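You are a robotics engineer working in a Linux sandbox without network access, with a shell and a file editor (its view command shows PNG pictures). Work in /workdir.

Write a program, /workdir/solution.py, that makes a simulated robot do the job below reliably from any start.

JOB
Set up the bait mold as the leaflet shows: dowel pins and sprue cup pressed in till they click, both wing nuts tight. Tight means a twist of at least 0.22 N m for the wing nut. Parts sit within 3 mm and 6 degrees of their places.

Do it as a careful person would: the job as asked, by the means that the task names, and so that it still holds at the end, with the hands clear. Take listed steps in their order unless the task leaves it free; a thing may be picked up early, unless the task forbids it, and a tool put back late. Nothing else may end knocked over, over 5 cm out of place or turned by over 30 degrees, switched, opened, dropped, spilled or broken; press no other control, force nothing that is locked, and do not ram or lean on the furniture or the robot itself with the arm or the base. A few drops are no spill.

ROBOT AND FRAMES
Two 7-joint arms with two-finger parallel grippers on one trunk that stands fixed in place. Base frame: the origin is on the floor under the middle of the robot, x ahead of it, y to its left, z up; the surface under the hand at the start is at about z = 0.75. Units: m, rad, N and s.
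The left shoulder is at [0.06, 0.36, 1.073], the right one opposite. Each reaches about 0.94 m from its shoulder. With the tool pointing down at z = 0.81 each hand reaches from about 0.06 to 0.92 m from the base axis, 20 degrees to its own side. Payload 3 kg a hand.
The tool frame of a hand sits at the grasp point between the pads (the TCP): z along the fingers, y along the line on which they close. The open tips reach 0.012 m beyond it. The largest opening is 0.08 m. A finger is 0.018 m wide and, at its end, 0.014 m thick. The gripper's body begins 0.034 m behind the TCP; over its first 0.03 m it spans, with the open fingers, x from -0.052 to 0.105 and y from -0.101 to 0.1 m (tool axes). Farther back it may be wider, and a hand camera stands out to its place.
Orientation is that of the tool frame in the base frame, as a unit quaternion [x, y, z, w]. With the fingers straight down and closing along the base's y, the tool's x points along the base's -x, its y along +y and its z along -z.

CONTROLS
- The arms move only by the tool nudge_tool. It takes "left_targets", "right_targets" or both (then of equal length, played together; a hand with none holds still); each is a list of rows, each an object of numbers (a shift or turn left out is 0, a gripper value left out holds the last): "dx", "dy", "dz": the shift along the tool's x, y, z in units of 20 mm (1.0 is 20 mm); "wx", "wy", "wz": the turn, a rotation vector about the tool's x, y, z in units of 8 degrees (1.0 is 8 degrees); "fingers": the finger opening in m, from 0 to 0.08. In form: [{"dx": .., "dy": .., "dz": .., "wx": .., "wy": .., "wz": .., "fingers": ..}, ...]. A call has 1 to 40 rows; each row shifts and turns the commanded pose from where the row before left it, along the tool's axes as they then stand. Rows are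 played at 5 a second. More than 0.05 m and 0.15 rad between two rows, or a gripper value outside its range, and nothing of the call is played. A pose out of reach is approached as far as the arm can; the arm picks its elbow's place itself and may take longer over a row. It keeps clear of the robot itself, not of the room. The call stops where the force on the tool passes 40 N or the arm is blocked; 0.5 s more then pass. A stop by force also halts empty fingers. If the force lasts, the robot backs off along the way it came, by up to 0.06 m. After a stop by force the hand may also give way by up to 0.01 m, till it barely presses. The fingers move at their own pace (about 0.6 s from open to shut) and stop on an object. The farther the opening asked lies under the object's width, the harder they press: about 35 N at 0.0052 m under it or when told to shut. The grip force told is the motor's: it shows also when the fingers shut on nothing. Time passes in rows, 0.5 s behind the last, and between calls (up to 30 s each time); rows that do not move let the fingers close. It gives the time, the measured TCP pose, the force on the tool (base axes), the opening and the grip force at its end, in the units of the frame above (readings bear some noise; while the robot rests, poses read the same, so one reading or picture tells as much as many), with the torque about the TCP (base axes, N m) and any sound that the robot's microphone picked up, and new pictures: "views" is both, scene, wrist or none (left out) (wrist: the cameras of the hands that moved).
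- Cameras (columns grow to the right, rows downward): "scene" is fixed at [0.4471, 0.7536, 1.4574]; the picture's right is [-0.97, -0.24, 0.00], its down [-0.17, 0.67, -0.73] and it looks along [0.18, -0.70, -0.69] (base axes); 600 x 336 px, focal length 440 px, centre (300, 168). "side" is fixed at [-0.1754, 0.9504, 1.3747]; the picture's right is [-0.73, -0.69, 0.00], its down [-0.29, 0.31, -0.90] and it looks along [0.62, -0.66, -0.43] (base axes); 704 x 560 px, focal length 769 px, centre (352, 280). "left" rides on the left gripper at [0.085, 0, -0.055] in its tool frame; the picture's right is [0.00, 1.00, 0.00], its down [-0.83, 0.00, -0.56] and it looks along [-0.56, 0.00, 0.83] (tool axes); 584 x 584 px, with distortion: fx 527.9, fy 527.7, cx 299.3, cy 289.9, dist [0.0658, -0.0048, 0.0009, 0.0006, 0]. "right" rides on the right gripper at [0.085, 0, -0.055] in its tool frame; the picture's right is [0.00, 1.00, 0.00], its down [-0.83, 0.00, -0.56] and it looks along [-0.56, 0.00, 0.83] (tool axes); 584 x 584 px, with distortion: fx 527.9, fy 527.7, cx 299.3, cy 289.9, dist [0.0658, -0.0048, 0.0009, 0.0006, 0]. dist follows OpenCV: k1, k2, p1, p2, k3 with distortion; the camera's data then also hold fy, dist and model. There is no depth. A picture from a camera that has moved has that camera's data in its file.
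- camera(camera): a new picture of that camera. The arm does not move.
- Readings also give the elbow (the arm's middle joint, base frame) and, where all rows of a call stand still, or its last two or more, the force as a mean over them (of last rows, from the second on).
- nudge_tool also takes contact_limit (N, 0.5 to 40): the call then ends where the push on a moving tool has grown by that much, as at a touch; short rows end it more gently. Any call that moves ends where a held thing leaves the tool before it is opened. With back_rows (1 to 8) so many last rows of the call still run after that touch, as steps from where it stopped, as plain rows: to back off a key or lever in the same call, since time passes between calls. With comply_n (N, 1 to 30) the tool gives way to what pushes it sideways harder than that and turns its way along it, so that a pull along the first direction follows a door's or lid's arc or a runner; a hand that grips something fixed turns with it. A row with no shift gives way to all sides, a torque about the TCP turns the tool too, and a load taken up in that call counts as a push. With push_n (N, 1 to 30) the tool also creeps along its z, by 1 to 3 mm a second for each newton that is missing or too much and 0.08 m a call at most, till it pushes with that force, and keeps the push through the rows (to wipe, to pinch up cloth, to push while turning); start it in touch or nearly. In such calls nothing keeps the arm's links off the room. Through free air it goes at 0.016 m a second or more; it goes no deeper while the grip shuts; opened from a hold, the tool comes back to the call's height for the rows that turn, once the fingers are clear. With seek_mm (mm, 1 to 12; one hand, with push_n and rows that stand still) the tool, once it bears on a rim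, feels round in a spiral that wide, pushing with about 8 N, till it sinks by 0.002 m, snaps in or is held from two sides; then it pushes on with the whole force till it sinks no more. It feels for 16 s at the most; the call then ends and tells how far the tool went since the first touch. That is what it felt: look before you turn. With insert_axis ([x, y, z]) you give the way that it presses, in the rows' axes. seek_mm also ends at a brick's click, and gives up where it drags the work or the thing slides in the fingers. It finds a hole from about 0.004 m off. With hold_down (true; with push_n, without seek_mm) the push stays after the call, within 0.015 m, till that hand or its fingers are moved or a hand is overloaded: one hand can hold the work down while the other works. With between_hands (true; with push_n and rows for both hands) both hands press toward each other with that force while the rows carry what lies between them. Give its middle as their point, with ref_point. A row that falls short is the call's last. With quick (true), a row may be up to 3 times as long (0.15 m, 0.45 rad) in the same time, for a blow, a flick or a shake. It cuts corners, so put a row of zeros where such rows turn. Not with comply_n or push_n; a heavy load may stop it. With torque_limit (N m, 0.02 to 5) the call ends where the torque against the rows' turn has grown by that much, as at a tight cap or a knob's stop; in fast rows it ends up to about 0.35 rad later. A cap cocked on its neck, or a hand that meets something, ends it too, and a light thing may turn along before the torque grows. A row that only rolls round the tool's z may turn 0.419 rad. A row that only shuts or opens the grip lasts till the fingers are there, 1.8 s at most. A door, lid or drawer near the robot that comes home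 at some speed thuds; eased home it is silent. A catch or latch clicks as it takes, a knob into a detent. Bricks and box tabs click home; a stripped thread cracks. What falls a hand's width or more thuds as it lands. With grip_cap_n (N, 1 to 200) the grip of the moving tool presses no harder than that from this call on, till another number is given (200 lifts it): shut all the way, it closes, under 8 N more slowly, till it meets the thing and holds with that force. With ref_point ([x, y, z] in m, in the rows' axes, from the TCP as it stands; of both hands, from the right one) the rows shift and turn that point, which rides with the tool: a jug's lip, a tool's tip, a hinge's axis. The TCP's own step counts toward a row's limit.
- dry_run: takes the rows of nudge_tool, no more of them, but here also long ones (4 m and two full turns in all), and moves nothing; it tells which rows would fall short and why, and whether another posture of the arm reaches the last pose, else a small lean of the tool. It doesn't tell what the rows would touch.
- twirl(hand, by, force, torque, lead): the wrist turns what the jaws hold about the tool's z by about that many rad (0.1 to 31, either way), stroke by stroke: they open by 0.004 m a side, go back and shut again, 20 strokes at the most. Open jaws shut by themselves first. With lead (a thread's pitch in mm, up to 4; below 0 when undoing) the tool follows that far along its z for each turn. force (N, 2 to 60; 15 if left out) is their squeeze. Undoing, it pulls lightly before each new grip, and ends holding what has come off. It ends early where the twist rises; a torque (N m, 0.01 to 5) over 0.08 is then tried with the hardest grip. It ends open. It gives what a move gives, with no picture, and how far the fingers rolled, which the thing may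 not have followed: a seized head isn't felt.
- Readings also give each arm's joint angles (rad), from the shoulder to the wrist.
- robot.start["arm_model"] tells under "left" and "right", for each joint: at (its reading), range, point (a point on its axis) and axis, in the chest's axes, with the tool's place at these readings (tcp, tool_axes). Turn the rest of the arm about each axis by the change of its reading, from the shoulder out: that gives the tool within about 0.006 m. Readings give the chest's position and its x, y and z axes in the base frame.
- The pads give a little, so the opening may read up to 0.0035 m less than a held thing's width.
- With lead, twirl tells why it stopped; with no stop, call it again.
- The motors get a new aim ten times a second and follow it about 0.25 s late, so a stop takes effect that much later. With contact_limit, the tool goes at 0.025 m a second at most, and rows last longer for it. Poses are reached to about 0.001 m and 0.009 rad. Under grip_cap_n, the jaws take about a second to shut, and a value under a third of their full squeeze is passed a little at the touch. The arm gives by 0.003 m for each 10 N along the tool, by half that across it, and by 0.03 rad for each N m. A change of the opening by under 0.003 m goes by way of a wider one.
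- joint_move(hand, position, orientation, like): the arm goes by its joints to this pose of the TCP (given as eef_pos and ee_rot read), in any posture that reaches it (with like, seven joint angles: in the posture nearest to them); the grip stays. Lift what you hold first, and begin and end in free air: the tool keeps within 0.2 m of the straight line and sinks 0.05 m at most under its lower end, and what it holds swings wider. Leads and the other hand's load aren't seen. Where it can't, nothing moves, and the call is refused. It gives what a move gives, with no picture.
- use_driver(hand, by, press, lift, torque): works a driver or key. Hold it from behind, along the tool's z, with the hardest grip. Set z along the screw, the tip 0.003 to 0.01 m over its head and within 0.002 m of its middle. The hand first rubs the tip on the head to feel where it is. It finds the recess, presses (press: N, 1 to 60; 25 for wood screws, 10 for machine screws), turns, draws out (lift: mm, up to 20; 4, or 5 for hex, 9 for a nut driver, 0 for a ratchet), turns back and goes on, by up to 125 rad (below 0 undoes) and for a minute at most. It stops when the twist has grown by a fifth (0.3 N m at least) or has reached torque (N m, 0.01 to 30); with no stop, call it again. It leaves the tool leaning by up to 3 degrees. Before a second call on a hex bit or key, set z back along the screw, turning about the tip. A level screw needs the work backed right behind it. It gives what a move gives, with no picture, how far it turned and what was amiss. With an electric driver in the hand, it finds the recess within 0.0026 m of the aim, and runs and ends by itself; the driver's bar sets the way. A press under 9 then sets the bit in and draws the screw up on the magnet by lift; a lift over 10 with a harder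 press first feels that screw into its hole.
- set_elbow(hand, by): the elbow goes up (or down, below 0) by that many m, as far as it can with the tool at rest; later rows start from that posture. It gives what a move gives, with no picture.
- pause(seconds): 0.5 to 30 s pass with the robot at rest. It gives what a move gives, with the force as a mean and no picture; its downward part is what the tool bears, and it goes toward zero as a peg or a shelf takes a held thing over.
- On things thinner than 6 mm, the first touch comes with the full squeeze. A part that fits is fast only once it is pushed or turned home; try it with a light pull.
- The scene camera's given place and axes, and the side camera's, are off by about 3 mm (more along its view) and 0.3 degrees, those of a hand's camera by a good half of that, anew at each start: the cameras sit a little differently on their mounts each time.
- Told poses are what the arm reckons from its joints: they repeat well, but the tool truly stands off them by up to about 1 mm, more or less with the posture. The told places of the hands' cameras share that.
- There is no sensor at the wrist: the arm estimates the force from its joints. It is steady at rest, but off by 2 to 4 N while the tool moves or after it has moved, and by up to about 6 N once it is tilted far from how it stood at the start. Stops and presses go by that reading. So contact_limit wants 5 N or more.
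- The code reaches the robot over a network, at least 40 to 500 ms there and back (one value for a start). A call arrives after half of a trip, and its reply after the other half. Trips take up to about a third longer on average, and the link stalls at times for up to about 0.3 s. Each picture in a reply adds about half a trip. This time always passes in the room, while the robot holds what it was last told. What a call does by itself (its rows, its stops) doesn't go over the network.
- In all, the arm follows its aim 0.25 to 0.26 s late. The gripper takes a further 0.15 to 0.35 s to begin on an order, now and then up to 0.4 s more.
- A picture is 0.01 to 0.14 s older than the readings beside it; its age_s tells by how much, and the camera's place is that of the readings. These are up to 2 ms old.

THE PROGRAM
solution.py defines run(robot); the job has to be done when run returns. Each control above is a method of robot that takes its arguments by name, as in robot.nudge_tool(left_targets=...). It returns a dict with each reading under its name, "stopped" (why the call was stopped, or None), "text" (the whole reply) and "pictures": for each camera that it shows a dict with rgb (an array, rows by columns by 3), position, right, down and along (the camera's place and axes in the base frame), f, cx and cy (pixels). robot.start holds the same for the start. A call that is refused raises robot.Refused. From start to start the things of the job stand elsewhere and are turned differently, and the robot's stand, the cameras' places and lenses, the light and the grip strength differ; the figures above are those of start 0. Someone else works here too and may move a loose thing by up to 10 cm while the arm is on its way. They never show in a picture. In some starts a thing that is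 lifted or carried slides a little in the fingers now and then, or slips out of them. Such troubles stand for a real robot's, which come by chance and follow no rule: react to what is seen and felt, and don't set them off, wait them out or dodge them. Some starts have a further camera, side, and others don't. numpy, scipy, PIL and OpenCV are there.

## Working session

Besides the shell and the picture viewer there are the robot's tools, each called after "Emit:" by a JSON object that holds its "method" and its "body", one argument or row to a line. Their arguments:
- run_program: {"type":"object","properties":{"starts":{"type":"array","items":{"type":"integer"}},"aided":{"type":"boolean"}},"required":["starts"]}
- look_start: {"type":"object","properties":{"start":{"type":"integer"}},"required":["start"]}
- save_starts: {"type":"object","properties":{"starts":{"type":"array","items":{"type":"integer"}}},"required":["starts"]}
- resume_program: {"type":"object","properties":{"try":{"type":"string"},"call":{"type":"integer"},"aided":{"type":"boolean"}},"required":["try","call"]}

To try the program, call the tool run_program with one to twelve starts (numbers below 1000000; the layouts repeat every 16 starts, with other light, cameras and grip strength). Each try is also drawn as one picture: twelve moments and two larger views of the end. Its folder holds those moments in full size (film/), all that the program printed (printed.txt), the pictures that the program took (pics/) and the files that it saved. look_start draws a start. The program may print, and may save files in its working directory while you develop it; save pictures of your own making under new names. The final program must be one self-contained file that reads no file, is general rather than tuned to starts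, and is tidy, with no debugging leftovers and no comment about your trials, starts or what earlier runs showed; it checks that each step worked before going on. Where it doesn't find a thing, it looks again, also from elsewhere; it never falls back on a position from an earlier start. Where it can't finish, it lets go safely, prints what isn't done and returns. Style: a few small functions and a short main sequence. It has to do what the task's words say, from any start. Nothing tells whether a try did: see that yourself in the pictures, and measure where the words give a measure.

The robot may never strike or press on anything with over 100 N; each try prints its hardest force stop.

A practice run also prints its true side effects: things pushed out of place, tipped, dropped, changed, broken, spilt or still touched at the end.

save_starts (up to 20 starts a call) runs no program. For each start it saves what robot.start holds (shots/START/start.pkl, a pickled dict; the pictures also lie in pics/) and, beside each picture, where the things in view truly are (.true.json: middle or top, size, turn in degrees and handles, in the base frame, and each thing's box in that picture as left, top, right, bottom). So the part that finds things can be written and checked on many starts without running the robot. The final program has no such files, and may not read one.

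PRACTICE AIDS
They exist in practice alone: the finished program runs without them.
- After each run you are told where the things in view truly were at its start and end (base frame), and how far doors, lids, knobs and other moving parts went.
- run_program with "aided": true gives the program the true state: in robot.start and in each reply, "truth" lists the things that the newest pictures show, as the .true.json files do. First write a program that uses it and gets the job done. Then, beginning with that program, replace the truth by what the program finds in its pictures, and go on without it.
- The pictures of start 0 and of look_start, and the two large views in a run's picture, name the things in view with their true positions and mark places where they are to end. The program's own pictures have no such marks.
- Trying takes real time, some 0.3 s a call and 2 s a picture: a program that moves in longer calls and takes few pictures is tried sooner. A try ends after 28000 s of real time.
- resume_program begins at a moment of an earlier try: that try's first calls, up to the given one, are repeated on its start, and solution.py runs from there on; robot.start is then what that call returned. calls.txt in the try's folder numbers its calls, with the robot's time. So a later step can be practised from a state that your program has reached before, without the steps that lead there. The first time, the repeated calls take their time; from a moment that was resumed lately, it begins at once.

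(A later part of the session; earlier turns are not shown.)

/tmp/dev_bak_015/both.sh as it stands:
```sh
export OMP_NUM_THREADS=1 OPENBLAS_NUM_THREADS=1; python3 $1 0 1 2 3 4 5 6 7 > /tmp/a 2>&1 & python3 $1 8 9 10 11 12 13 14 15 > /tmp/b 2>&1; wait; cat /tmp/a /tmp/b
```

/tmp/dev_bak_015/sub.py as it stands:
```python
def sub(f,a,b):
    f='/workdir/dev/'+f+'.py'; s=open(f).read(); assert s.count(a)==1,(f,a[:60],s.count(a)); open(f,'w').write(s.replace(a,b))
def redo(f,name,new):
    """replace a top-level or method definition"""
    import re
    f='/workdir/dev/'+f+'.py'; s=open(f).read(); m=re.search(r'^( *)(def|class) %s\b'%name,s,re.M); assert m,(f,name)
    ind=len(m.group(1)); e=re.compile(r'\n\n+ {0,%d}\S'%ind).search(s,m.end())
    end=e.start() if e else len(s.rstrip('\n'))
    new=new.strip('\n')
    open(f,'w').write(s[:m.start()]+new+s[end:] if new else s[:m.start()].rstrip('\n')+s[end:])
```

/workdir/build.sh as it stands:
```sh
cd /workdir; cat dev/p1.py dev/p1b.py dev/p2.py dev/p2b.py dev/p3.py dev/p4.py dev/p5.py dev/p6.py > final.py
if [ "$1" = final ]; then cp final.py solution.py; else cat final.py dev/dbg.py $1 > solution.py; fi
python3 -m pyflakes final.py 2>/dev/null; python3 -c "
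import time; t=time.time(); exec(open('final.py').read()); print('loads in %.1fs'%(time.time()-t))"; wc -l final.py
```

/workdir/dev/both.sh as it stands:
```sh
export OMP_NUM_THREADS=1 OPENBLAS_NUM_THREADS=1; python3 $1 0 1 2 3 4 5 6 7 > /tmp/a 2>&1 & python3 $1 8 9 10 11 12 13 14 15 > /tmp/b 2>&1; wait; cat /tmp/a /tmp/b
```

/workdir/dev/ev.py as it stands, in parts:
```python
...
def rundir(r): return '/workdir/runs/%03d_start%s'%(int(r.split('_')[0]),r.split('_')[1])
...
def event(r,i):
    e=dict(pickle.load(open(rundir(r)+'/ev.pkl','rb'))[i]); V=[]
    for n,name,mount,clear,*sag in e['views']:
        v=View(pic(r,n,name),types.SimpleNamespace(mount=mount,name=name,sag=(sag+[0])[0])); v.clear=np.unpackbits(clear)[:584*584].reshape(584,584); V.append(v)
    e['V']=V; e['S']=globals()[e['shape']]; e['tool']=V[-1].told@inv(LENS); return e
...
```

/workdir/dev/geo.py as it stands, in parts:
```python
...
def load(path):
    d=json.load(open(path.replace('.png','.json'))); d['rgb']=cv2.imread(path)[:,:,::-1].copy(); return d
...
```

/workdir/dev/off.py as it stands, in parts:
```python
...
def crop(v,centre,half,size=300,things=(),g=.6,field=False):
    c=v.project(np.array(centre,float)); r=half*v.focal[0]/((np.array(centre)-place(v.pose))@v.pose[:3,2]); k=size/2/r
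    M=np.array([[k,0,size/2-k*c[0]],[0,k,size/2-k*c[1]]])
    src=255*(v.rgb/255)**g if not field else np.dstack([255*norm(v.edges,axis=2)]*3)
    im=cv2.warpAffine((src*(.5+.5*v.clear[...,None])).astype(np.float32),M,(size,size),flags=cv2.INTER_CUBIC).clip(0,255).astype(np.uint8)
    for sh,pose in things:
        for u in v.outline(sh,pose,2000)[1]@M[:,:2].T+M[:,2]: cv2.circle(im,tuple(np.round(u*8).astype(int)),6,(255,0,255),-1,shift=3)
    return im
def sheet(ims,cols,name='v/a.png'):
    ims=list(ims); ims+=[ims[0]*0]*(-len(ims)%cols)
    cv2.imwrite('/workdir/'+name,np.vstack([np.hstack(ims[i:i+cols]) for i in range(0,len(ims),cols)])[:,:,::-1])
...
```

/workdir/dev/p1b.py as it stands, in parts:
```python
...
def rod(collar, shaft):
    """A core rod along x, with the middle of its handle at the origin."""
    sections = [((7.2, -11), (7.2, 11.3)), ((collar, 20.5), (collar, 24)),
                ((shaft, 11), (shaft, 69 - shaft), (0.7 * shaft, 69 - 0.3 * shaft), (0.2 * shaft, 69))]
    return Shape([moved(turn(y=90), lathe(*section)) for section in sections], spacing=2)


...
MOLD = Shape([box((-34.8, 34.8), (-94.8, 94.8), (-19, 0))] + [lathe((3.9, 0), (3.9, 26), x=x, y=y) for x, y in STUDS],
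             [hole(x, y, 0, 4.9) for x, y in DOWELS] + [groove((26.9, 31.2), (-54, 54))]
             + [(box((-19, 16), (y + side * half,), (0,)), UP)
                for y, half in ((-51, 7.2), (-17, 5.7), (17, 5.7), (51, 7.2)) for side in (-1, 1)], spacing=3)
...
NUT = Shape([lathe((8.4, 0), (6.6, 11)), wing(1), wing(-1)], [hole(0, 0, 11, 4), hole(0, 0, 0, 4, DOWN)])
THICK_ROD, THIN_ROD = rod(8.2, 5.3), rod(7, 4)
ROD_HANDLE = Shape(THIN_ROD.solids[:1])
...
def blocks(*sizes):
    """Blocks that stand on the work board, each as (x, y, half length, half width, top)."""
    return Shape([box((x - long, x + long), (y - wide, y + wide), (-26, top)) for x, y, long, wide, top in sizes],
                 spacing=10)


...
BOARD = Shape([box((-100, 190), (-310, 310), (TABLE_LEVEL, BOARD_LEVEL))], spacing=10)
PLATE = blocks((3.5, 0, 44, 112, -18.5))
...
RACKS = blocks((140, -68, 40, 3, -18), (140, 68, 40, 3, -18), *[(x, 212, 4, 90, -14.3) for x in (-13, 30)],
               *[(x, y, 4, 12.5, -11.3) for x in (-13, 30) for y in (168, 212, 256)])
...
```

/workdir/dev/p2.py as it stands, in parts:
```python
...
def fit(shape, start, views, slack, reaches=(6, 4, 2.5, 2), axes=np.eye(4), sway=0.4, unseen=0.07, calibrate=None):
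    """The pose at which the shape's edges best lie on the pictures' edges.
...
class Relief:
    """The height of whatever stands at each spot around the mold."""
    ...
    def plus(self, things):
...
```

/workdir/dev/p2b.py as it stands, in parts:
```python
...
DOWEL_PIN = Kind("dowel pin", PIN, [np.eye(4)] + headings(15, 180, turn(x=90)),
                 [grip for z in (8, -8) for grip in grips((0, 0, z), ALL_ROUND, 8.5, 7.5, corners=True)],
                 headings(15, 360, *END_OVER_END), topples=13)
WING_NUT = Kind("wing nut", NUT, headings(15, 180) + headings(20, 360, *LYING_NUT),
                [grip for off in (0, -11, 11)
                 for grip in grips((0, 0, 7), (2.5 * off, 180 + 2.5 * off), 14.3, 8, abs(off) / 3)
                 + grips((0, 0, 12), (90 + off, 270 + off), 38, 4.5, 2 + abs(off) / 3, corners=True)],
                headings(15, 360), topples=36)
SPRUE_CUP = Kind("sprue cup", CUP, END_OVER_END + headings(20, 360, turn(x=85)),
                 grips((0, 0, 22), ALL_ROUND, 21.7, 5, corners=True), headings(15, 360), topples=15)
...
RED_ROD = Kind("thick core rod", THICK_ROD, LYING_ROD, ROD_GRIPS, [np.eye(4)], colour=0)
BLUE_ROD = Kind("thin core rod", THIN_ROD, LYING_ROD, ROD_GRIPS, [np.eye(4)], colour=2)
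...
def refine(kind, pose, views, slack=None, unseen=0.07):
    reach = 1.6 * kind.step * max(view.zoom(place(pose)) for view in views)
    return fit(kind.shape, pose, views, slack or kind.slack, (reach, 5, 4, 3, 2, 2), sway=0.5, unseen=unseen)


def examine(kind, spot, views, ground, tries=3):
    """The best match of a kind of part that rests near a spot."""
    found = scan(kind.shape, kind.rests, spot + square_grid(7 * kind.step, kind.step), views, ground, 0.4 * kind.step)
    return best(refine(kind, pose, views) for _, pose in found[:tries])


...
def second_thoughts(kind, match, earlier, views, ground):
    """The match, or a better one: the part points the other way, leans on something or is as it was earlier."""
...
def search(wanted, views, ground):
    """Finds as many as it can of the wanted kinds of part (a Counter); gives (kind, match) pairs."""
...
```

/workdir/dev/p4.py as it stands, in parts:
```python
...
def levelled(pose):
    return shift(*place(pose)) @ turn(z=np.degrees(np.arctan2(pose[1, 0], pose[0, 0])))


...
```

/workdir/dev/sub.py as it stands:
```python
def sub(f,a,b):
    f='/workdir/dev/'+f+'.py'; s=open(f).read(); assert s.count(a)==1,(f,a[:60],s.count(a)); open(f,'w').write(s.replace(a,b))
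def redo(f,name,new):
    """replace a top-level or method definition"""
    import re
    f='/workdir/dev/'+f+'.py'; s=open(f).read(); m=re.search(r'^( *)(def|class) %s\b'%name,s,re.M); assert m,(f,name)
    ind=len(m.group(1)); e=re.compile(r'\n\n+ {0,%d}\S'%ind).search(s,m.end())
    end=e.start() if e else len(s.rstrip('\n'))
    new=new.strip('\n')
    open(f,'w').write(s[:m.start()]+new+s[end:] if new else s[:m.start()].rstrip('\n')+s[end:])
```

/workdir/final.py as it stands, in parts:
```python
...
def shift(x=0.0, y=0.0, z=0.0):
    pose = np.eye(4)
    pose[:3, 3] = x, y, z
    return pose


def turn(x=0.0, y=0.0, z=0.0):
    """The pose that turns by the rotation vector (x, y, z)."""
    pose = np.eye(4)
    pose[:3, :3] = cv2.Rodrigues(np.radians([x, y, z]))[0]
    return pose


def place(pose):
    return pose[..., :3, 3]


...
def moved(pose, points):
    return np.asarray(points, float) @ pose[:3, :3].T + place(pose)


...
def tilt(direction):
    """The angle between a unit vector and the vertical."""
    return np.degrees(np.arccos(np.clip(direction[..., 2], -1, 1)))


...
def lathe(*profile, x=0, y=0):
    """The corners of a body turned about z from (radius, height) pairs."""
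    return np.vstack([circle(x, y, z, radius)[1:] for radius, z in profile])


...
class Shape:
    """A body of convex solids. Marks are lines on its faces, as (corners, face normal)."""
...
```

```bash
cd /workdir; for s in 100 101 102 103 104 105 106 107; do grep -E "core rod|refine|measure_load|seek_mm|=====" runs/024_start$s/log.txt | awk '/=====/{p=($0~/core rod/); if(p) printf "\n%s %s %s: ", "'$s'", $4, $5} p&&/refine/{match($0,/\[[^]]*\] t[0-9]+/); printf "%s ", substr($0,RSTART,RLENGTH)} p&&/measure_load/{match($0,/held \[[^]]*\]/); printf "%s ", substr($0,RSTART,RLENGTH)} p&&/seek_mm/{printf "SEEK "}'; done; echo; grep -h "explore" runs/024*/log.txt | cut -c1-100; python3 dev/ev.py 22_36 34a 35 18a 19
```

```text
100 right thin: [658.8  46.6 774.4] t0 held [ 3.5 -0.1  6.6] 
100 left thin: [658.8 179.6 774.6] t0 held [ 2.4 -0.4  5.7] 
100 right thick: [660.8  91.3 776.2] t1 held [ 1.3 -0.3  4.9] 
100 left thick: [660.9 135.5 776.2] t1 held [ 3.5 -0.3  5.6] 
101 right thin: [509.9 246.4 775.4] t0 held [ 2.6 -0.1  7. ] 
101 left thin: [509.7 378.6 775.5] t0 held [ 2.7 -0.   6.6] 
101 right thick: [513.2 290.5 781. ] t0 held [ 2.6 -0.1  8. ] SEEK 
101 left thick: [512.8 334.5 780.2] t0 held [5.1 0.1 8.4] SEEK 
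102 right thin: [559.8 245.3 774. ] t1 held [2.8 0.1 6. ] 
102 left thin: [559.8 377.8 774.5] t1 held [ 2.  -0.   5.7] 
102 right thick: [563.2 289.5 779.7] t2 held [1.  0.3 7.2] 
102 left thick: [561.6 333.5 776.2] t1 held [2.1 0.1 5.5] SEEK 
103 right thin: [660.2  95.3 776.9] t0 held [ 2.  -0.1  8.6] 
103 left thin: [658.6 227.4 774.2] t0 held [2.3 0.2 6.2] 
103 right thick: [660.7 139.2 778.3] t1 held [2.4 0.1 7.8] SEEK 
103 left thick: [660.5 183.1 777.2] t1 held [2.  0.4 6.7] SEEK 
104 right thin: [608.9 247.4 774. ] t1 held [3.1 0.  6.1] SEEK 
104 left thin: [609.  379.  774.4] t0 held [ 2.8 -0.3  5.7] 
104 right thick: [612.4 291.  779.2] t0 held [1.  0.3 6.6] SEEK 
104 left thick: [611.5 334.8 779.1] t0 held [ 1.8 -0.   5.1] SEEK 
105 right thin: [558.9 147.2 774.2] t1 held [ 2.7 -0.2  6. ] 
105 left thin: [559.  279.3 774.6] t0 held [2.4 0.  6. ] 
105 right thick: [560.4 190.8 776.4] t1 held [ 2.3 -0.4  5. ] 
105 left thick: [560.  234.7 776.2] t1 held [2.5 0.2 5.5] 
106 right thin: [657.9 146.9 774.1] t0 held [ 2.7 -0.   5.2] 
106 left thin: [658.1 278.8 774.7] t1 held [2.7 0.1 5.7] 
106 right thick: [660.2 190.8 778.9] t1 held [3.4 0.1 7.3] SEEK 
106 left thick: [661.7 234.9 780.2] t0 held [2.5 0.  8.5] SEEK 
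107 right thin: [659.  195.1 774.2] t0 held [2.2 0.  7. ] 
107 left thin: [659.2 327.3 776.6] t0 held [3.4 0.  7.6] 
107 right thick: [662.2 238.9 779.8] t0 held [1.9 0.4 4.7] SEEK 
107 left thick: [662.5 282.9 779.8] t1 held [0.8 0.2 7.2] SEEK 
  69.6 c19   explore board [687.9 -99.5 784.9] t0 y0 leaflet [ 967.1 -100.3  748.9] t0 y-15 (61s)
  74.7 c19   explore board [538.7  99.6 785.9] t0 y0 leaflet [800.7 236.1 751.4] t0 y-11 (60s)
  74.9 c19   explore board [588.8  99.5 784.9] t0 y0 leaflet [854.5 132.5 749.8] t0 y8 (64s)
  70.9 c19   explore board [688.2 -50.2 784.6] t0 y0 leaflet [923.1 -31.3 749.7] t0 y6 (62s)
  70.3 c19   explore board [638.1 100.2 784.8] t0 y-0 leaflet [915.4  91.2 748.8] t0 y7 (58s)
  71.4 c19   explore board [587.9   0.2 785. ] t0 y0 leaflet [860.6  62.4 749.7] t0 y13 (62s)
  69.5 c19   explore board [687.1   1.7 785.1] t0 y0 leaflet [954.5 121.2 750.6] t0 y-10 (57s)
  76.3 c19   explore board [688.   49.5 784.6] t0 y-0 leaflet [958.8   9.7 748.3] t0 y9 (61s)
```

View /workdir/v/a.png

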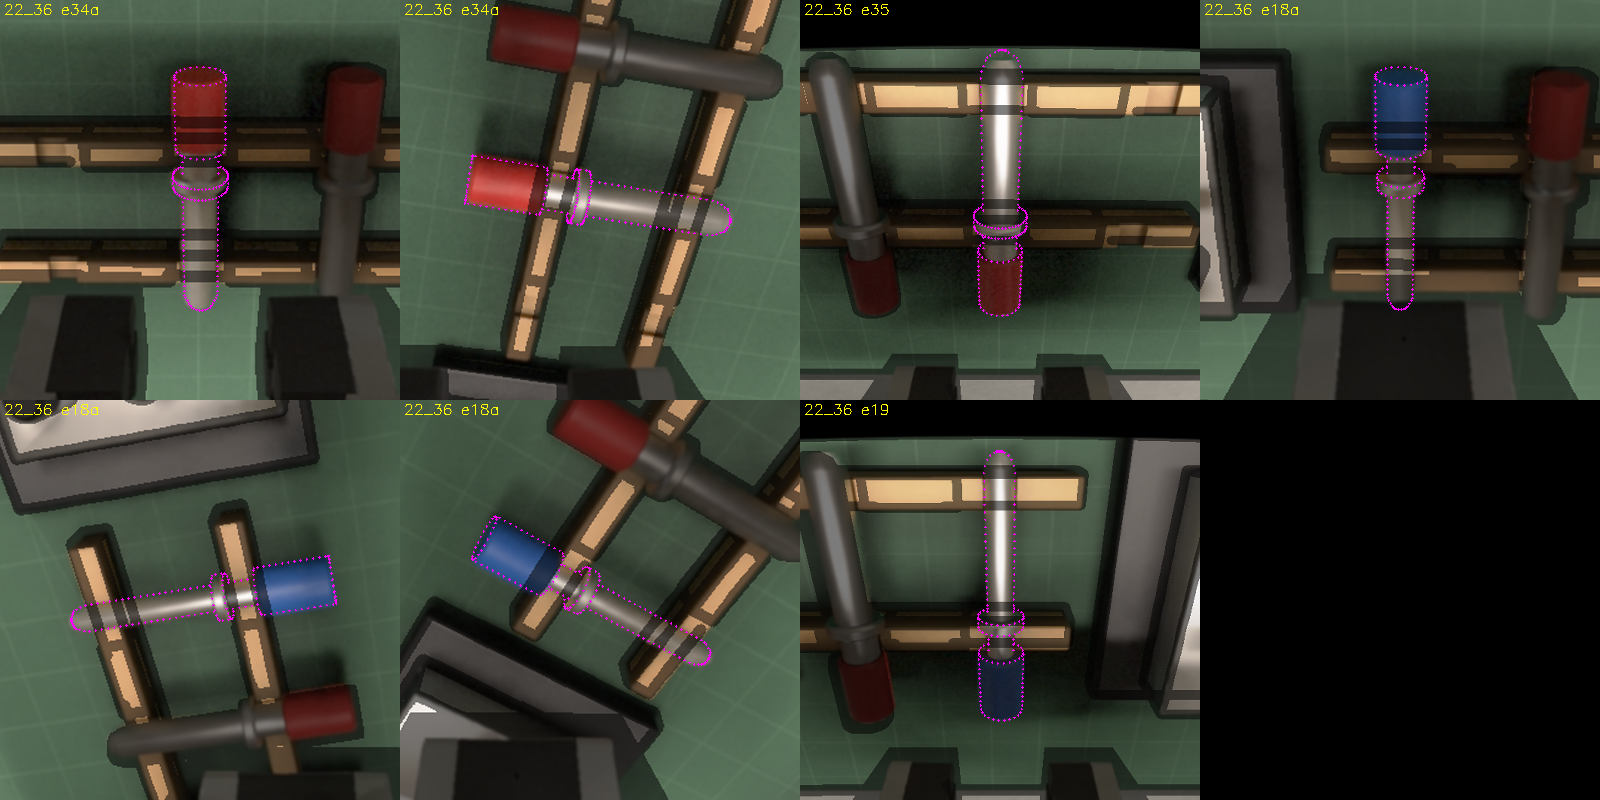

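```bash
cd /workdir; cat > dev/rods.py <<'EOF'
import re
exec(open('/workdir/dev/ev.py').read().split("if __name__")[0])
OLD=RACKS
NEW=blocks((140, -68, 40, 3, -18), (140, 68, 40, 3, -18), (-13, 212, 1.2, 90, -14.3), (30, 212, 4, 90, -14.3),
               *[(-13, y, 4, 6, -14.3) for y in (128, 296)],
               *[(x, y, 4, 12.5, -11.3) for x in (-13, 30) for y in (168, 212, 256)])
RUNS=['24_100','24_101','24_102','24_103','24_104','24_105','24_106','24_107']
for k in map(int,sys.argv[1:]):
    if k>=len(RUNS): continue
    r=RUNS[k]; L=open(rundir(r)+'/log.txt').read()
    board=shift(*map(float,re.search(r'explore board \[([^\]]*)\]',L)[1].split()))
    for m in re.finditer(r'second_thoughts (\w+) core rod 2v e(\d+)',L):
        e=event(r,int(m[2])); kind=RED_ROD if m[1]=='thick' else BLUE_ROD; out=[]
        for racks in (OLD,NEW):
            g=Relief(board).plus([(BOARD,board),(MOLD,board),(PLATE,board),(racks,board)])
            pose=e['pose']
            for n in (1,2):
                mt=second_thoughts(kind,examine(kind,place(e['pose'])[:2]+[1,1],e['V'][:n],g,6),pose,e['V'][:n],g); pose=mt.pose
                out.append('%s t%.0f m%.0f'%((place(mt.pose)-place(board))[[0,2]].round(1),tilt(mt.pose[:3,2]),mt.merit))
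        print(r,m[1],' | '.join(out),flush=True)
EOF
bash dev/both.sh dev/rods.py
```

```text
24_100 thin [-32.2  -5.9] t4 m131 | [-30.1  -7.7] t1 m183 | [-32.2  -5.9] t4 m131 | [-29.3 -10.6] t0 m206
24_100 thin [-31.5  -6. ] t4 m137 | [-29.9  -7.7] t0 m227 | [-31.5  -6. ] t4 m137 | [-28.8 -10.5] t1 m237
24_100 thick [-31.4  -4.7] t4 m121 | [-29.2  -6.3] t0 m257 | [-29.3  -5.7] t4 m122 | [-29.4  -5.7] t1 m236
24_100 thick [-28.7  -9. ] t1 m124 | [-29.5  -6.3] t0 m269 | [-28.7  -9. ] t1 m124 | [-29.4  -7.1] t0 m268
24_101 thin [-31.4  -6. ] t4 m134 | [-29.1  -7.7] t0 m158 | [-31.4  -6. ] t4 m134 | [-28.6 -10.5] t0 m168
24_101 thin [-29.8  -6. ] t4 m117 | [-29.4  -7.7] t1 m229 | [-28.6 -10.5] t0 m123 | [-28.8 -10.4] t0 m253
24_101 thick [-28.6  -8.9] t1 m131 | [-29.3  -5.8] t0 m263 | [-28.6  -8.9] t1 m131 | [-29.3  -5.8] t0 m263
24_101 thick [-28.7  -8.9] t1 m124 | [-29.2  -6.2] t0 m299 | [-28.7  -8.9] t1 m124 | [-29.   -7.4] t1 m261
24_101 thick [-31.6  -4.6] t4 m118 | [-29.5  -4.9] t1 m265 | [-31.6  -4.6] t4 m118 | [-29.5  -4.9] t1 m265
24_102 thin [-31.9  -5.9] t4 m91 | [-29.5  -7.7] t1 m118 | [-31.9  -5.9] t4 m91 | [-28.9 -10.7] t1 m174
24_102 thin [-31.9  -5.9] t4 m121 | [-29.8  -7.7] t0 m229 | [-31.9  -5.9] t4 m121 | [-29.  -10.4] t0 m197
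24_102 thick [-32.   -4.6] t4 m118 | [-30.2  -5. ] t1 m175 | [-31.3  -6.3] t4 m109 | [-28.9  -9. ] t1 m185
24_102 thick [-31.7  -4.7] t4 m104 | [-29.5  -6.2] t0 m225 | [-28.7  -9.1] t1 m104 | [-29.8  -6.5] t2 m195
24_103 thin [-32.1  -5.8] t4 m98 | [-29.3 -10.3] t1 m171 | [-32.1  -5.8] t4 m98 | [-29.3 -10.3] t1 m171
24_103 thin [-29.5 -10.6] t0 m120 | [-30.4  -7.7] t0 m218 | [-29.5 -10.6] t0 m120 | [-29.6 -10.5] t0 m240
24_103 thick [-32.3  -4.7] t4 m122 | [-29.5  -8.8] t1 m234 | [-32.3  -4.7] t4 m122 | [-29.5  -9. ] t1 m234
24_103 thick [-32.4  -4.6] t4 m117 | [-30.1  -6.3] t0 m275 | [-29.5  -9. ] t1 m120 | [-29.8  -7.4] t1 m279
24_104 thin [-31.6  -5.9] t5 m128 | [-29.6  -7.7] t1 m162 | [-31.6  -5.9] t5 m128 | [-28.7 -10.9] t0 m200
24_104 thin [-31.8  -5.9] t4 m141 | [-29.5  -7.8] t0 m226 | [-31.8  -5.9] t4 m141 | [-28.8 -10.5] t0 m241
24_104 thick [-28.7  -9. ] t1 m129 | [-29.8  -4.8] t1 m218 | [-28.7  -9. ] t1 m129 | [-29.8  -4.8] t1 m218
24_104 thick [-28.8  -9. ] t1 m120 | [-29.5  -6.2] t0 m253 | [-28.8  -9. ] t1 m120 | [-29.8  -4.9] t1 m226
24_105 thin [-31.4  -5.9] t4 m131 | [-29.3  -7.9] t1 m171 | [-31.4  -5.9] t4 m131 | [-28.6 -10.6] t1 m196
24_105 thin [-31.2  -6. ] t4 m127 | [-29.3  -7.7] t0 m220 | [-31.2  -6. ] t4 m127 | [-28.5 -10.3] t0 m221
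24_105 thick [-31.5  -4.7] t4 m121 | [-29.3  -6.2] t0 m215 | [-30.8  -6.3] t4 m122 | [-28.7  -9. ] t1 m172
24_105 thick [-31.4  -4.7] t4 m118 | [-29.2  -6.2] t0 m231 | [-30.7  -6.3] t4 m110 | [-28.9  -7.5] t1 m201
24_106 thin [-31.7  -5.9] t4 m130 | [-29.8  -7.7] t1 m189 | [-31.7  -5.9] t4 m130 | [-29.  -10.5] t0 m183
24_106 thin [-27.9 -13.6] t2 m195 | [-30.   -7.8] t0 m237 | [-29.4 -10.6] t1 m153 | [-29.3 -10.5] t1 m273
24_106 thick [-28.9  -9.1] t1 m139 | [-29.8  -4.9] t1 m251 | [-28.9  -9.1] t1 m139 | [-29.8  -4.9] t1 m251
24_106 thick [-28.9  -9. ] t1 m134 | [-29.6  -5.7] t0 m271 | [-28.9  -9. ] t1 m134 | [-29.6  -5.7] t0 m271
24_107 thin [-32.2  -6. ] t4 m113 | [-30.1  -7.7] t1 m214 | [-32.2  -6. ] t4 m113 | [-29.3 -10.5] t0 m207
24_107 thin [-28.7 -10.6] t0 m133 | [-29.  -10.4] t0 m291 | [-28.7 -10.6] t0 m133 | [-29.  -10.4] t0 m291
24_107 thick [-32.1  -4.7] t4 m126 | [-30.5  -4.8] t1 m249 | [-32.1  -4.7] t4 m126 | [-30.3  -5.7] t1 m246
24_107 thick [-29.1  -9. ] t1 m142 | [-29.7  -5.7] t1 m282 | [-29.1  -9. ] t1 m142 | [-29.7  -5.7] t1 m282
```

```bash
cd /workdir; cat > /tmp/r2.py <<'EOF'
import re
exec(open('/workdir/dev/ev.py').read().split("if __name__")[0])
ims=[]
for r in ('24_104','24_106','24_101'):
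    L=open(rundir(r)+'/log.txt').read()
    board=shift(*map(float,re.search(r'explore board \[([^\]]*)\]',L)[1].split()))
    m=list(re.finditer(r'second_thoughts thick core rod 2v e(\d+)',L))[0]
    e=event(r,int(m[1]))
    for z in (-11,-9,-7,-5):
        p=e['pose'].copy(); p=levelled(p); p[2,3]=board[2,3]+z
        a=refine(RED_ROD,p,e['V'],(4,4,.1,.3,.3,5)); b=refine(RED_ROD,p,e['V'],(4,4,5,1,1,5))
        print(r,z,place(a.pose)-place(board),'%.0f %.2f'%a[1:],'free',place(b.pose)-place(board),'%.0f %.2f'%b[1:])
        if z in(-9,-5) and r!='24_101':
            for v in e['V']: v=copy.copy(v); v.clear=v.clear*0+1; ims.append(crop(v,moved(a.pose,(29,0,0)),46,450,[(THICK_ROD,a.pose)]))
sheet(ims,4)
EOF
python3 /tmp/r2.py
```

```text
24_104 -11 [-28.5  190.03 -10.97] 194 0.42 free [-29.26 190.99  -6.6 ] 252 0.47
24_104 -9 [-28.87 190.72  -8.94] 223 0.44 free [-29.27 190.98  -6.55] 251 0.47
24_104 -7 [-29.19 190.96  -6.98] 251 0.47 free [-29.29 191.01  -6.46] 254 0.48
24_104 -5 [-29.65 191.22  -5.03] 246 0.47 free [-29.28 190.98  -6.53] 251 0.47
24_106 -11 [-28.78 188.73 -10.99] 253 0.50 free [-28.66 188.95 -10.63] 256 0.50
24_106 -9 [-29.2  189.09  -9.02] 240 0.48 free [-28.66 188.96 -10.63] 257 0.50
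24_106 -7 [-29.36 189.72  -6.98] 267 0.51 free [-28.7  188.99 -10.5 ] 257 0.50
24_106 -5 [-29.72 189.95  -5.04] 259 0.51 free [-28.7  188.98 -10.48] 255 0.50
24_101 -11 [-28.41 190.   -10.98] 216 0.46 free [-29.09 191.01  -6.78] 272 0.51
24_101 -9 [-28.77 190.53  -8.96] 247 0.48 free [-29.09 191.    -6.77] 274 0.51
24_101 -7 [-29.05 190.99  -6.99] 276 0.51 free [-29.11 191.03  -6.69] 272 0.51
24_101 -5 [-29.45 191.27  -5.04] 272 0.52 free [-29.11 191.01  -6.68] 274 0.51
```

View /workdir/v/a.png

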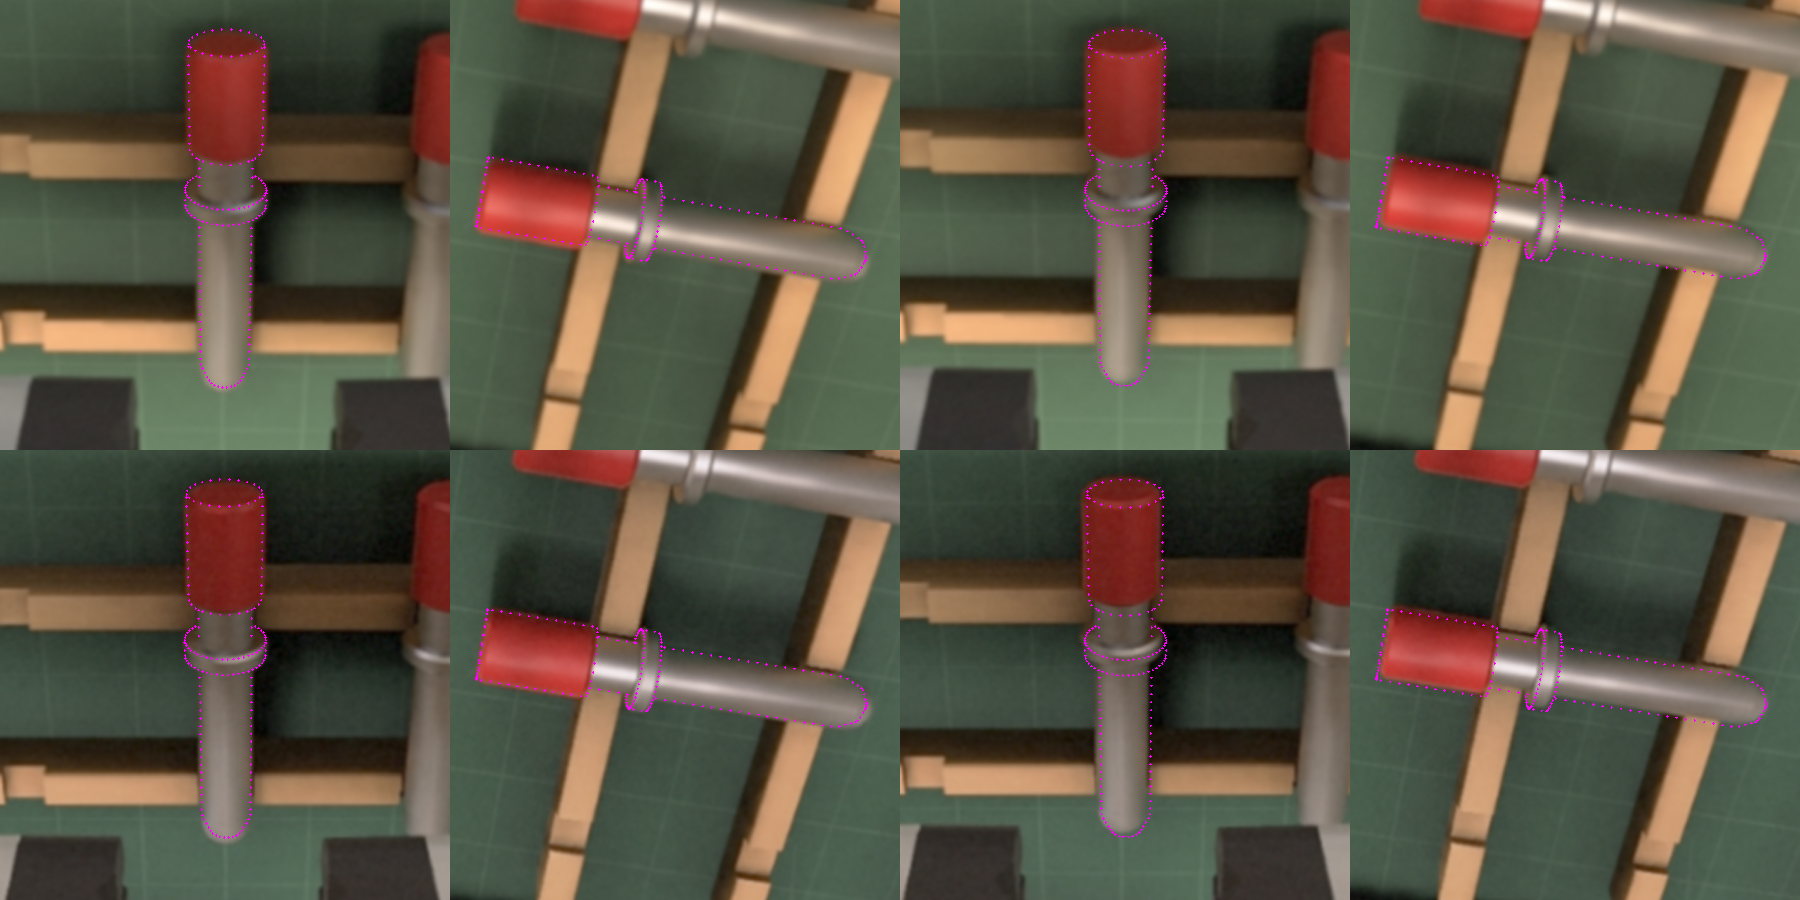

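```bash
cd /workdir; python3 - <<'EOF'
import json,glob
f=glob.glob('/workdir/shots/0/pics/*scene*.true.json')[0]
j=json.load(open(f)); j=j if isinstance(j,list) else j.get('things',j)
for t in j:
    if 'rod' in t['name']: print(t)
EOF
cat > /tmp/r3.py <<'EOF'
import re
exec(open('/workdir/dev/ev.py').read().split("if __name__")[0])
def rod2(collar, shaft, tip, handle=7.2,c0=20.5,c1=24,h0=-11,h1=11.3):
    sections = [((handle, h0), (handle, h1)), ((collar, c0), (collar, c1)),
                ((shaft, 11), (shaft, tip - shaft), (0.7 * shaft, tip - 0.3 * shaft), (0.2 * shaft, tip))]
    return Shape([moved(turn(y=90), lathe(*section)) for section in sections], spacing=2)
which='thick' if sys.argv[1]=='0' else 'thin'
D=[]
for r in ('24_104','24_106','24_101','24_102','24_105','24_107'):
    L=open(rundir(r)+'/log.txt').read()
    for m in re.finditer(r'second_thoughts %s core rod 2v e(\d+)(?:.*\n){1,4}?.*refine e(\d+)'%which,L):
        a,b=event(r,int(m[1])),event(r,int(m[2]))
        if a['V'][0].arm.name==b['V'][0].arm.name: D.append((levelled(b['pose']),a['V']+b['V'],float(re.search(r'explore board \[([^\]]*)\]',L)[1].split()[2])))
print(which,len(D))
base=dict(collar=8.2,shaft=5.3,tip=69) if which=='thick' else dict(collar=7,shaft=4,tip=69)
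base.update(handle=7.2,c0=20.5,c1=24,h0=-11,h1=11.3)
D=[(fit(rod2(**base),p,V,(4,4,4,.5,.5,3),(12,6,4,3,2,2),sway=.5).pose,V,z) for p,V,z in D]
def score(k):
    S=rod2(**k); M=[fit(S,p,V,(4,4,4,.5,.5,3),(4,3,2,2),sway=.3) for p,V,z in D]
    return np.mean([m.share for m in M]),np.array([m.pose[2,3]-z for m,(p,V,z) in zip(M,D)])
s0,z=score(base); print(s0,z)
for rnd in range(2):
  for key,steps in dict(shaft=.2,collar=.25,tip=.5,handle=.15,c0=.3,c1=.3,h1=.3,h0=.3).items():
    for d in (steps,-steps):
        while True:
            k=dict(base); k[key]=round(k[key]+d,2); s,zz=score(k)
            if s>s0+.001: base,s0,z=k,s,zz
            else: break
  print(base,s0,z,flush=True)
EOF
bash dev/both.sh /tmp/r3.py
```

```text
{'name': 'thick core rod', 'centre': [0.588, 0.334, 0.777], 'size': [0.016, 0.08, 0.016], 'yaw': -90.0, 'tilt': 0, 'foot_top_z': [0.769, 0.786], 'box': [262, 265, 306, 281]}
{'name': 'thin core rod', 'centre': [0.588, 0.378, 0.776], 'size': [0.014, 0.08, 0.014], 'yaw': -90.0, 'tilt': 0, 'foot_top_z': [0.769, 0.783], 'box': [254, 287, 300, 304]}
{'name': 'thin core rod', 'centre': [0.588, 0.246, 0.776], 'size': [0.014, 0.08, 0.014], 'yaw': -90.0, 'tilt': 0, 'foot_top_z': [0.769, 0.783], 'box': [276, 229, 317, 243]}
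{'name': 'thick core rod', 'centre': [0.588, 0.29, 0.777], 'size': [0.016, 0.08, 0.016], 'yaw': -90.0, 'tilt': 0, 'foot_top_z': [0.769, 0.786], 'box': [269, 246, 312, 261]}
thick 12
0.44759041795984106 [-7.86 -7.57 -7.54 -7.57 -6.36 -9.49 -8.   -7.74 -8.49 -7.94 -7.46 -5.95]
{'collar': 8.2, 'shaft': 5.5, 'tip': 69.5, 'handle': 7.65, 'c0': 20.8, 'c1': 24, 'h0': -10.1, 'h1': 11.3} 0.5430901946250427 [-8.57 -8.16 -8.16 -8.88 -8.96 -9.26 -8.43 -8.29 -8.91 -8.13 -8.79 -8.8 ]
{'collar': 8.2, 'shaft': 5.5, 'tip': 70.0, 'handle': 7.65, 'c0': 20.2, 'c1': 24.3, 'h0': -10.1, 'h1': 10.1} 0.5808446849939001 [-8.3  -8.39 -8.4  -8.43 -8.52 -9.28 -8.53 -8.43 -8.51 -8.38 -8.37 -8.32]
thin 12
0.46086722861096363 [-11.21 -10.67 -10.31 -10.48 -10.58 -10.51 -11.17 -10.51 -10.98 -10.66 -10.73 -10.01]
{'collar': 6.75, 'shaft': 4, 'tip': 69, 'handle': 7.65, 'c0': 19.9, 'c1': 24, 'h0': -10.7, 'h1': 11.3} 0.5518474008311277 [-11.17 -10.84 -10.55 -10.65 -10.84 -10.62 -11.45 -10.64 -11.13 -10.74 -10.9  -10.26]
{'collar': 6.75, 'shaft': 4, 'tip': 68.5, 'handle': 7.65, 'c0': 20.2, 'c1': 24, 'h0': -10.7, 'h1': 11.3} 0.5574173551677107 [-10.97 -10.57 -10.33 -10.4  -10.58 -10.52 -11.59 -10.52 -11.03 -10.56 -10.57  -9.97]
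```

```bash
cd /workdir; python3 - <<'EOF'
s=open('/tmp/r3.py').read()
s=s[:s.index('s0,z=score')]
s=s.replace("handle=7.2,c0=20.5,c1=24,h0=-11,h1=11.3):","handle=7.2,c0=20.5,c1=24,h0=-11,h1=11.3,ch=0):").replace("((handle, h0), (handle, h1)),","((handle, h0), (handle, h1)) if not ch else ((handle-ch,h0),(handle,h0+ch),(handle,h1-ch),(handle-ch,h1)),")
s+='''
b=dict(collar=8.2,shaft=5.5) if which=='thick' else dict(collar=6.8,shaft=4)
for k in (dict(tip=69,handle=7.6,c0=20.2,c1=24,h0=-10.5,h1=10.8),dict(tip=69.5,handle=7.6,c0=20.2,c1=24,h0=-10.5,h1=10.8),
          dict(tip=69,handle=7.6,c0=20.2,c1=24,h0=-11,h1=11.3,ch=.8),dict(tip=69,handle=7.6,c0=20.2,c1=24,h0=-11,h1=11,ch=1.2),dict(tip=69,handle=7.5,c0=20.2,c1=24,h0=-11,h1=11,ch=.8),
          dict(tip=69.5,handle=7.6,c0=20.2,c1=24,h0=-11,h1=11,ch=1),dict(tip=69,handle=7.7,c0=20,c1=24,h0=-11,h1=11,ch=1)):
    s,z=score({**b,**k}); print(k,'%.3f z %.2f +- %.2f'%(s,z.mean(),z.std()),flush=True)
'''
open('/tmp/r4.py','w').write(s)
EOF
bash dev/both.sh /tmp/r4.py
```

```text
thick 12
{'tip': 69, 'handle': 7.6, 'c0': 20.2, 'c1': 24, 'h0': -10.5, 'h1': 10.8} 0.545 z -8.80 +- 0.26
{'tip': 69.5, 'handle': 7.6, 'c0': 20.2, 'c1': 24, 'h0': -10.5, 'h1': 10.8} 0.552 z -8.75 +- 0.32
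{'tip': 69, 'handle': 7.6, 'c0': 20.2, 'c1': 24, 'h0': -11, 'h1': 11.3, 'ch': 0.8} 0.538 z -8.72 +- 0.19
{'tip': 69, 'handle': 7.6, 'c0': 20.2, 'c1': 24, 'h0': -11, 'h1': 11, 'ch': 1.2} 0.551 z -8.03 +- 0.35
{'tip': 69, 'handle': 7.5, 'c0': 20.2, 'c1': 24, 'h0': -11, 'h1': 11, 'ch': 0.8} 0.546 z -8.17 +- 0.31
{'tip': 69.5, 'handle': 7.6, 'c0': 20.2, 'c1': 24, 'h0': -11, 'h1': 11, 'ch': 1} 0.568 z -8.08 +- 0.27
{'tip': 69, 'handle': 7.7, 'c0': 20, 'c1': 24, 'h0': -11, 'h1': 11, 'ch': 1} 0.560 z -8.71 +- 0.14
thin 12
{'tip': 69, 'handle': 7.6, 'c0': 20.2, 'c1': 24, 'h0': -10.5, 'h1': 10.8} 0.543 z -10.52 +- 0.32
{'tip': 69.5, 'handle': 7.6, 'c0': 20.2, 'c1': 24, 'h0': -10.5, 'h1': 10.8} 0.537 z -10.64 +- 0.31
{'tip': 69, 'handle': 7.6, 'c0': 20.2, 'c1': 24, 'h0': -11, 'h1': 11.3, 'ch': 0.8} 0.536 z -10.46 +- 0.28
{'tip': 69, 'handle': 7.6, 'c0': 20.2, 'c1': 24, 'h0': -11, 'h1': 11, 'ch': 1.2} 0.533 z -10.06 +- 0.54
{'tip': 69, 'handle': 7.5, 'c0': 20.2, 'c1': 24, 'h0': -11, 'h1': 11, 'ch': 0.8} 0.536 z -10.14 +- 0.29
{'tip': 69.5, 'handle': 7.6, 'c0': 20.2, 'c1': 24, 'h0': -11, 'h1': 11, 'ch': 1} 0.554 z -10.26 +- 0.26
{'tip': 69, 'handle': 7.7, 'c0': 20, 'c1': 24, 'h0': -11, 'h1': 11, 'ch': 1} 0.551 z -10.47 +- 0.26
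```

```bash
cd /workdir; python3 - <<'EOF'
exec(open('/workdir/dev/sub.py').read())
sub('p1b','''    sections = [((7.2, -11), (7.2, 11.3)), ((collar, 20.5), (collar, 24)),
                ((shaft, 11), (shaft, 69 - shaft), (0.7 * shaft, 69 - 0.3 * shaft), (0.2 * shaft, 69))]''','''    tip = 69.3
    sections = [((7.6, -10.5), (7.6, 10.8)), ((collar, 20.2), (collar, 24)),
                ((shaft, 10.5), (shaft, tip - shaft), (0.7 * shaft, tip - 0.3 * shaft), (0.2 * shaft, tip))]''')
sub('p1b','rod(8.2, 5.3), rod(7, 4)','rod(8.2, 5.5), rod(6.8, 4)')
EOF
bash build.sh; bash dev/both.sh dev/rods.py | cut -d'|' -f1,2,4
```

```text
loads in 1.5s
1489 final.py
24_100 thin [-30.9  -8.1] t0 m131 | [-30.2  -8.5] t0 m232 | [-29.6 -10.4] t1 m255
24_100 thin [-28.9 -10.4] t0 m189 | [-29.8  -8.4] t0 m330 | [-29.3 -10.3] t1 m356
24_100 thick [-29.2  -8.3] t1 m178 | [-29.4  -8.2] t1 m337 | [-29.2  -8.9] t1 m328
24_100 thick [-29.1  -8.9] t1 m183 | [-29.6  -8.2] t1 m342 | [-29.5  -8.9] t1 m341
24_101 thin [-28.8 -10.4] t1 m138 | [-29.5  -8.5] t1 m254 | [-29.  -10.3] t1 m267
24_101 thin [-30.3  -8.1] t0 m156 | [-29.7  -8.5] t0 m343 | [-29.2 -10.3] t1 m360
24_101 thick [-29.1  -8.9] t1 m177 | [-29.2  -8.8] t1 m300 | [-29.2  -8.9] t1 m299
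24_101 thick [-29.1  -8.8] t1 m185 | [-30.2  -5. ] t0 m335 | [-30.2  -5. ] t0 m335
24_101 thick [-29.   -8.9] t1 m178 | [-29.2  -8.8] t1 m338 | [-29.1  -8.9] t1 m340
24_102 thin [-30.5  -8.1] t1 m103 | [-29.7  -8.3] t0 m172 | [-29.2 -10.6] t1 m163
24_102 thin [-30.7  -8.1] t0 m154 | [-29.9  -8.4] t0 m305 | [-30.4  -6.5] t1 m278
24_102 thick [-29.8  -8.2] t1 m164 | [-29.5  -8.2] t1 m272 | [-29.4  -8.9] t1 m276
24_102 thick [-29.5  -8.2] t1 m151 | [-29.5  -8.2] t1 m286 | [-29.3  -8.9] t1 m290
24_103 thin [-30.8  -8.1] t0 m124 | [-30.2  -8.4] t0 m243 | [-29.6 -10.4] t1 m259
24_103 thin [-31.1  -8.1] t0 m136 | [-30.5  -8.5] t0 m312 | [-30.  -10.3] t1 m332
24_103 thick [-29.8  -8.9] t1 m154 | [-30.   -8.8] t1 m306 | [-29.9  -9. ] t1 m308
24_103 thick [-29.8  -8.8] t1 m168 | [-29.9  -8.8] t1 m311 | [-29.8  -9. ] t1 m312
24_104 thin [-30.1  -8.2] t0 m141 | [-29.7  -8.4] t0 m245 | [-29.1 -10.6] t1 m265
24_104 thin [-30.6  -8.1] t0 m171 | [-29.7  -8.5] t0 m325 | [-29.2 -10.4] t1 m345
24_104 thick [-29.1  -8.8] t1 m200 | [-29.3  -8.7] t1 m299 | [-30.3  -4.9] t0 m299
24_104 thick [-29.2  -8.8] t1 m181 | [-29.4  -8.8] t1 m336 | [-29.4  -8.9] t1 m335
24_105 thin [-29.9  -8.2] t0 m122 | [-29.5  -8.4] t0 m190 | [-28.9 -10.6] t0 m231
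24_105 thin [-29.9  -8.1] t0 m155 | [-29.3  -8.5] t0 m307 | [-28.9 -10.3] t1 m287
24_105 thick [-29.   -8.8] t1 m189 | [-29.3  -8.2] t1 m286 | [-29.2  -8.9] t1 m281
24_105 thick [-28.9  -8.9] t1 m165 | [-29.2  -8.3] t1 m291 | [-29.  -9.] t1 m294
24_106 thin [-30.3  -8.2] t0 m141 | [-30.   -8.4] t0 m270 | [-29.4 -10.3] t0 m276
24_106 thin [-30.7  -8.2] t0 m180 | [-30.1  -8.5] t0 m343 | [-29.7 -10.4] t1 m361
24_106 thick [-29.3  -8.9] t1 m189 | [-29.4  -8.8] t1 m325 | [-29.4  -9. ] t1 m326
24_106 thick [-29.3  -8.9] t2 m189 | [-29.4  -8.8] t1 m326 | [-29.4  -9. ] t1 m327
24_107 thin [-30.9  -8.2] t0 m132 | [-30.3  -8.4] t0 m254 | [-29.7 -10.4] t1 m270
24_107 thin [-29.1 -10.4] t0 m161 | [-29.4 -10.3] t1 m329 | [-29.4 -10.3] t1 m329
24_107 thick [-29.6  -8.9] t1 m198 | [-29.7  -8.8] t1 m342 | [-29.7  -8.9] t1 m342
24_107 thick [-29.6  -8.9] t1 m218 | [-29.6  -8.8] t1 m382 | [-29.6  -8.9] t1 m385
```

```bash
cd /workdir; cat > /tmp/r5.py <<'EOF'
import re
exec(open('/workdir/dev/ev.py').read().split("if __name__")[0])
K={k.name:k for k in (DOWEL_PIN,WING_NUT,SPRUE_CUP,RED_ROD,BLUE_ROD)}
RUNS=['24_100','24_101','24_102','24_103','24_104','24_105','24_106','24_107','22_33','22_35','22_36','22_41','22_42','22_45','22_47','18_1']
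for k in map(int,sys.argv[1:]):
    r=RUNS[k]; L=open(rundir(r)+'/log.txt').read(); out=[]
    board=shift(*map(float,re.search(r'explore board \[([^\]]*)\]',L)[1].split()))
    for m in re.finditer(r'second_thoughts (.*) 2v e(\d+)',L):
        if m[1] not in K: continue
        e=event(r,int(m[2])); kind=K[m[1]]
        f=refine(kind,e['pose'],e['V'],(4,4,4,.7,.7,10))
        out.append('%s %.1f'%(m[1][-3:] if 'rod' not in m[1] else m[1][:4],f.pose[2,3]-(e['pose'] if 'rod' not in m[1] else board)[2,3]))
    print(r,', '.join(out),flush=True)
EOF
bash dev/both.sh /tmp/r5.py
```

```text
24_100 pin 0.3, pin 1.2, thin -11.0, thin -10.6, thic -8.8, thic -8.8, nut 1.6, nut 1.5, nut 1.8, nut 0.2, nut 0.8, nut 1.6, cup 1.1
24_101 pin -0.3, pin 0.3, thin -10.6, thin -10.5, thic -8.4, thic -8.1, thic -8.4, nut 1.3, nut 1.1, nut 1.2, nut 1.6, cup -0.1
24_102 pin 0.2, pin -0.5, thin -13.1, thin -10.7, thic -8.8, thic -8.8, nut 1.8, nut 1.8, cup 0.3
24_103 pin -0.6, pin 0.1, thin -10.7, thin -10.6, thic -8.9, thic -8.9, nut 1.7, nut 2.0, nut 1.7, cup -0.1
24_104 pin -0.6, pin -0.5, pin -1.2, pin 0.2, pin 0.1, pin -0.2, thin -10.0, thin -10.9, thic -7.7, thic -8.5, nut 1.6, nut 0.2, nut 0.9, nut 1.2, cup 0.8
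24_105 pin 0.6, pin 0.8, thin -13.6, thin -10.7, thic -8.4, thic -9.2, nut 1.8, nut 1.9, nut 1.8, cup -0.4
24_106 pin 0.3, pin 0.4, pin -0.6, pin -0.2, thin -10.2, thin -10.7, thic -8.9, thic -8.7, nut 1.5, nut 1.3, cup -0.1
24_107 pin 0.5, pin -0.3, pin 0.2, thin -10.6, thin -10.3, thic -8.6, thic -8.4, nut 1.6, nut 1.4, cup -0.3
22_33 pin 0.2, pin 0.4, thin -11.0, thin -11.0, thic -8.5, thic -8.9, nut 2.2, nut 1.6, cup 0.5, nut 1.1, nut 0.8, cup 1.3
22_35 pin 0.4, pin 0.3, thin -10.5, thin -10.4, thic -8.3, thic -8.3, nut 1.0, nut 1.3, cup -0.6
22_36 pin 0.4, pin 0.6, thin -10.3, thin -10.8, thic -8.4, thic -8.5, nut 2.3, nut 1.0, nut 2.6, nut 2.4, nut 2.0, nut 2.8, cup 2.0
22_41 pin 0.2, pin 1.0, thin -10.6, thin -10.4, thic -8.5, thic -8.4, nut 1.5, nut 1.3, cup -0.2
22_42 pin -0.0, pin 0.3, thin -10.7, thin -10.7, thic -9.4, thic -8.8, nut 1.3, nut 1.4, cup 0.1
22_45 pin -0.4, pin -0.6, thin -10.1, thin -10.5, thic -8.7, thic -8.3, nut 1.6, nut 1.7, nut -5.0, nut 1.7, cup -0.1
22_47 pin 0.7, pin 0.4, thin -10.7, thin -10.4, thic -8.8, thic -8.1, nut 1.7, nut 0.6, nut 1.8, nut 1.3, cup 0.2
18_1 pin -0.3, pin 0.3, thin -10.2, thin -10.5, thin -0.9, thic -8.7, thic -8.6, nut 1.1, nut 0.6, cup -0.3, cup 1.1, nut 0.6, nut 1.5, cup -1.3
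```

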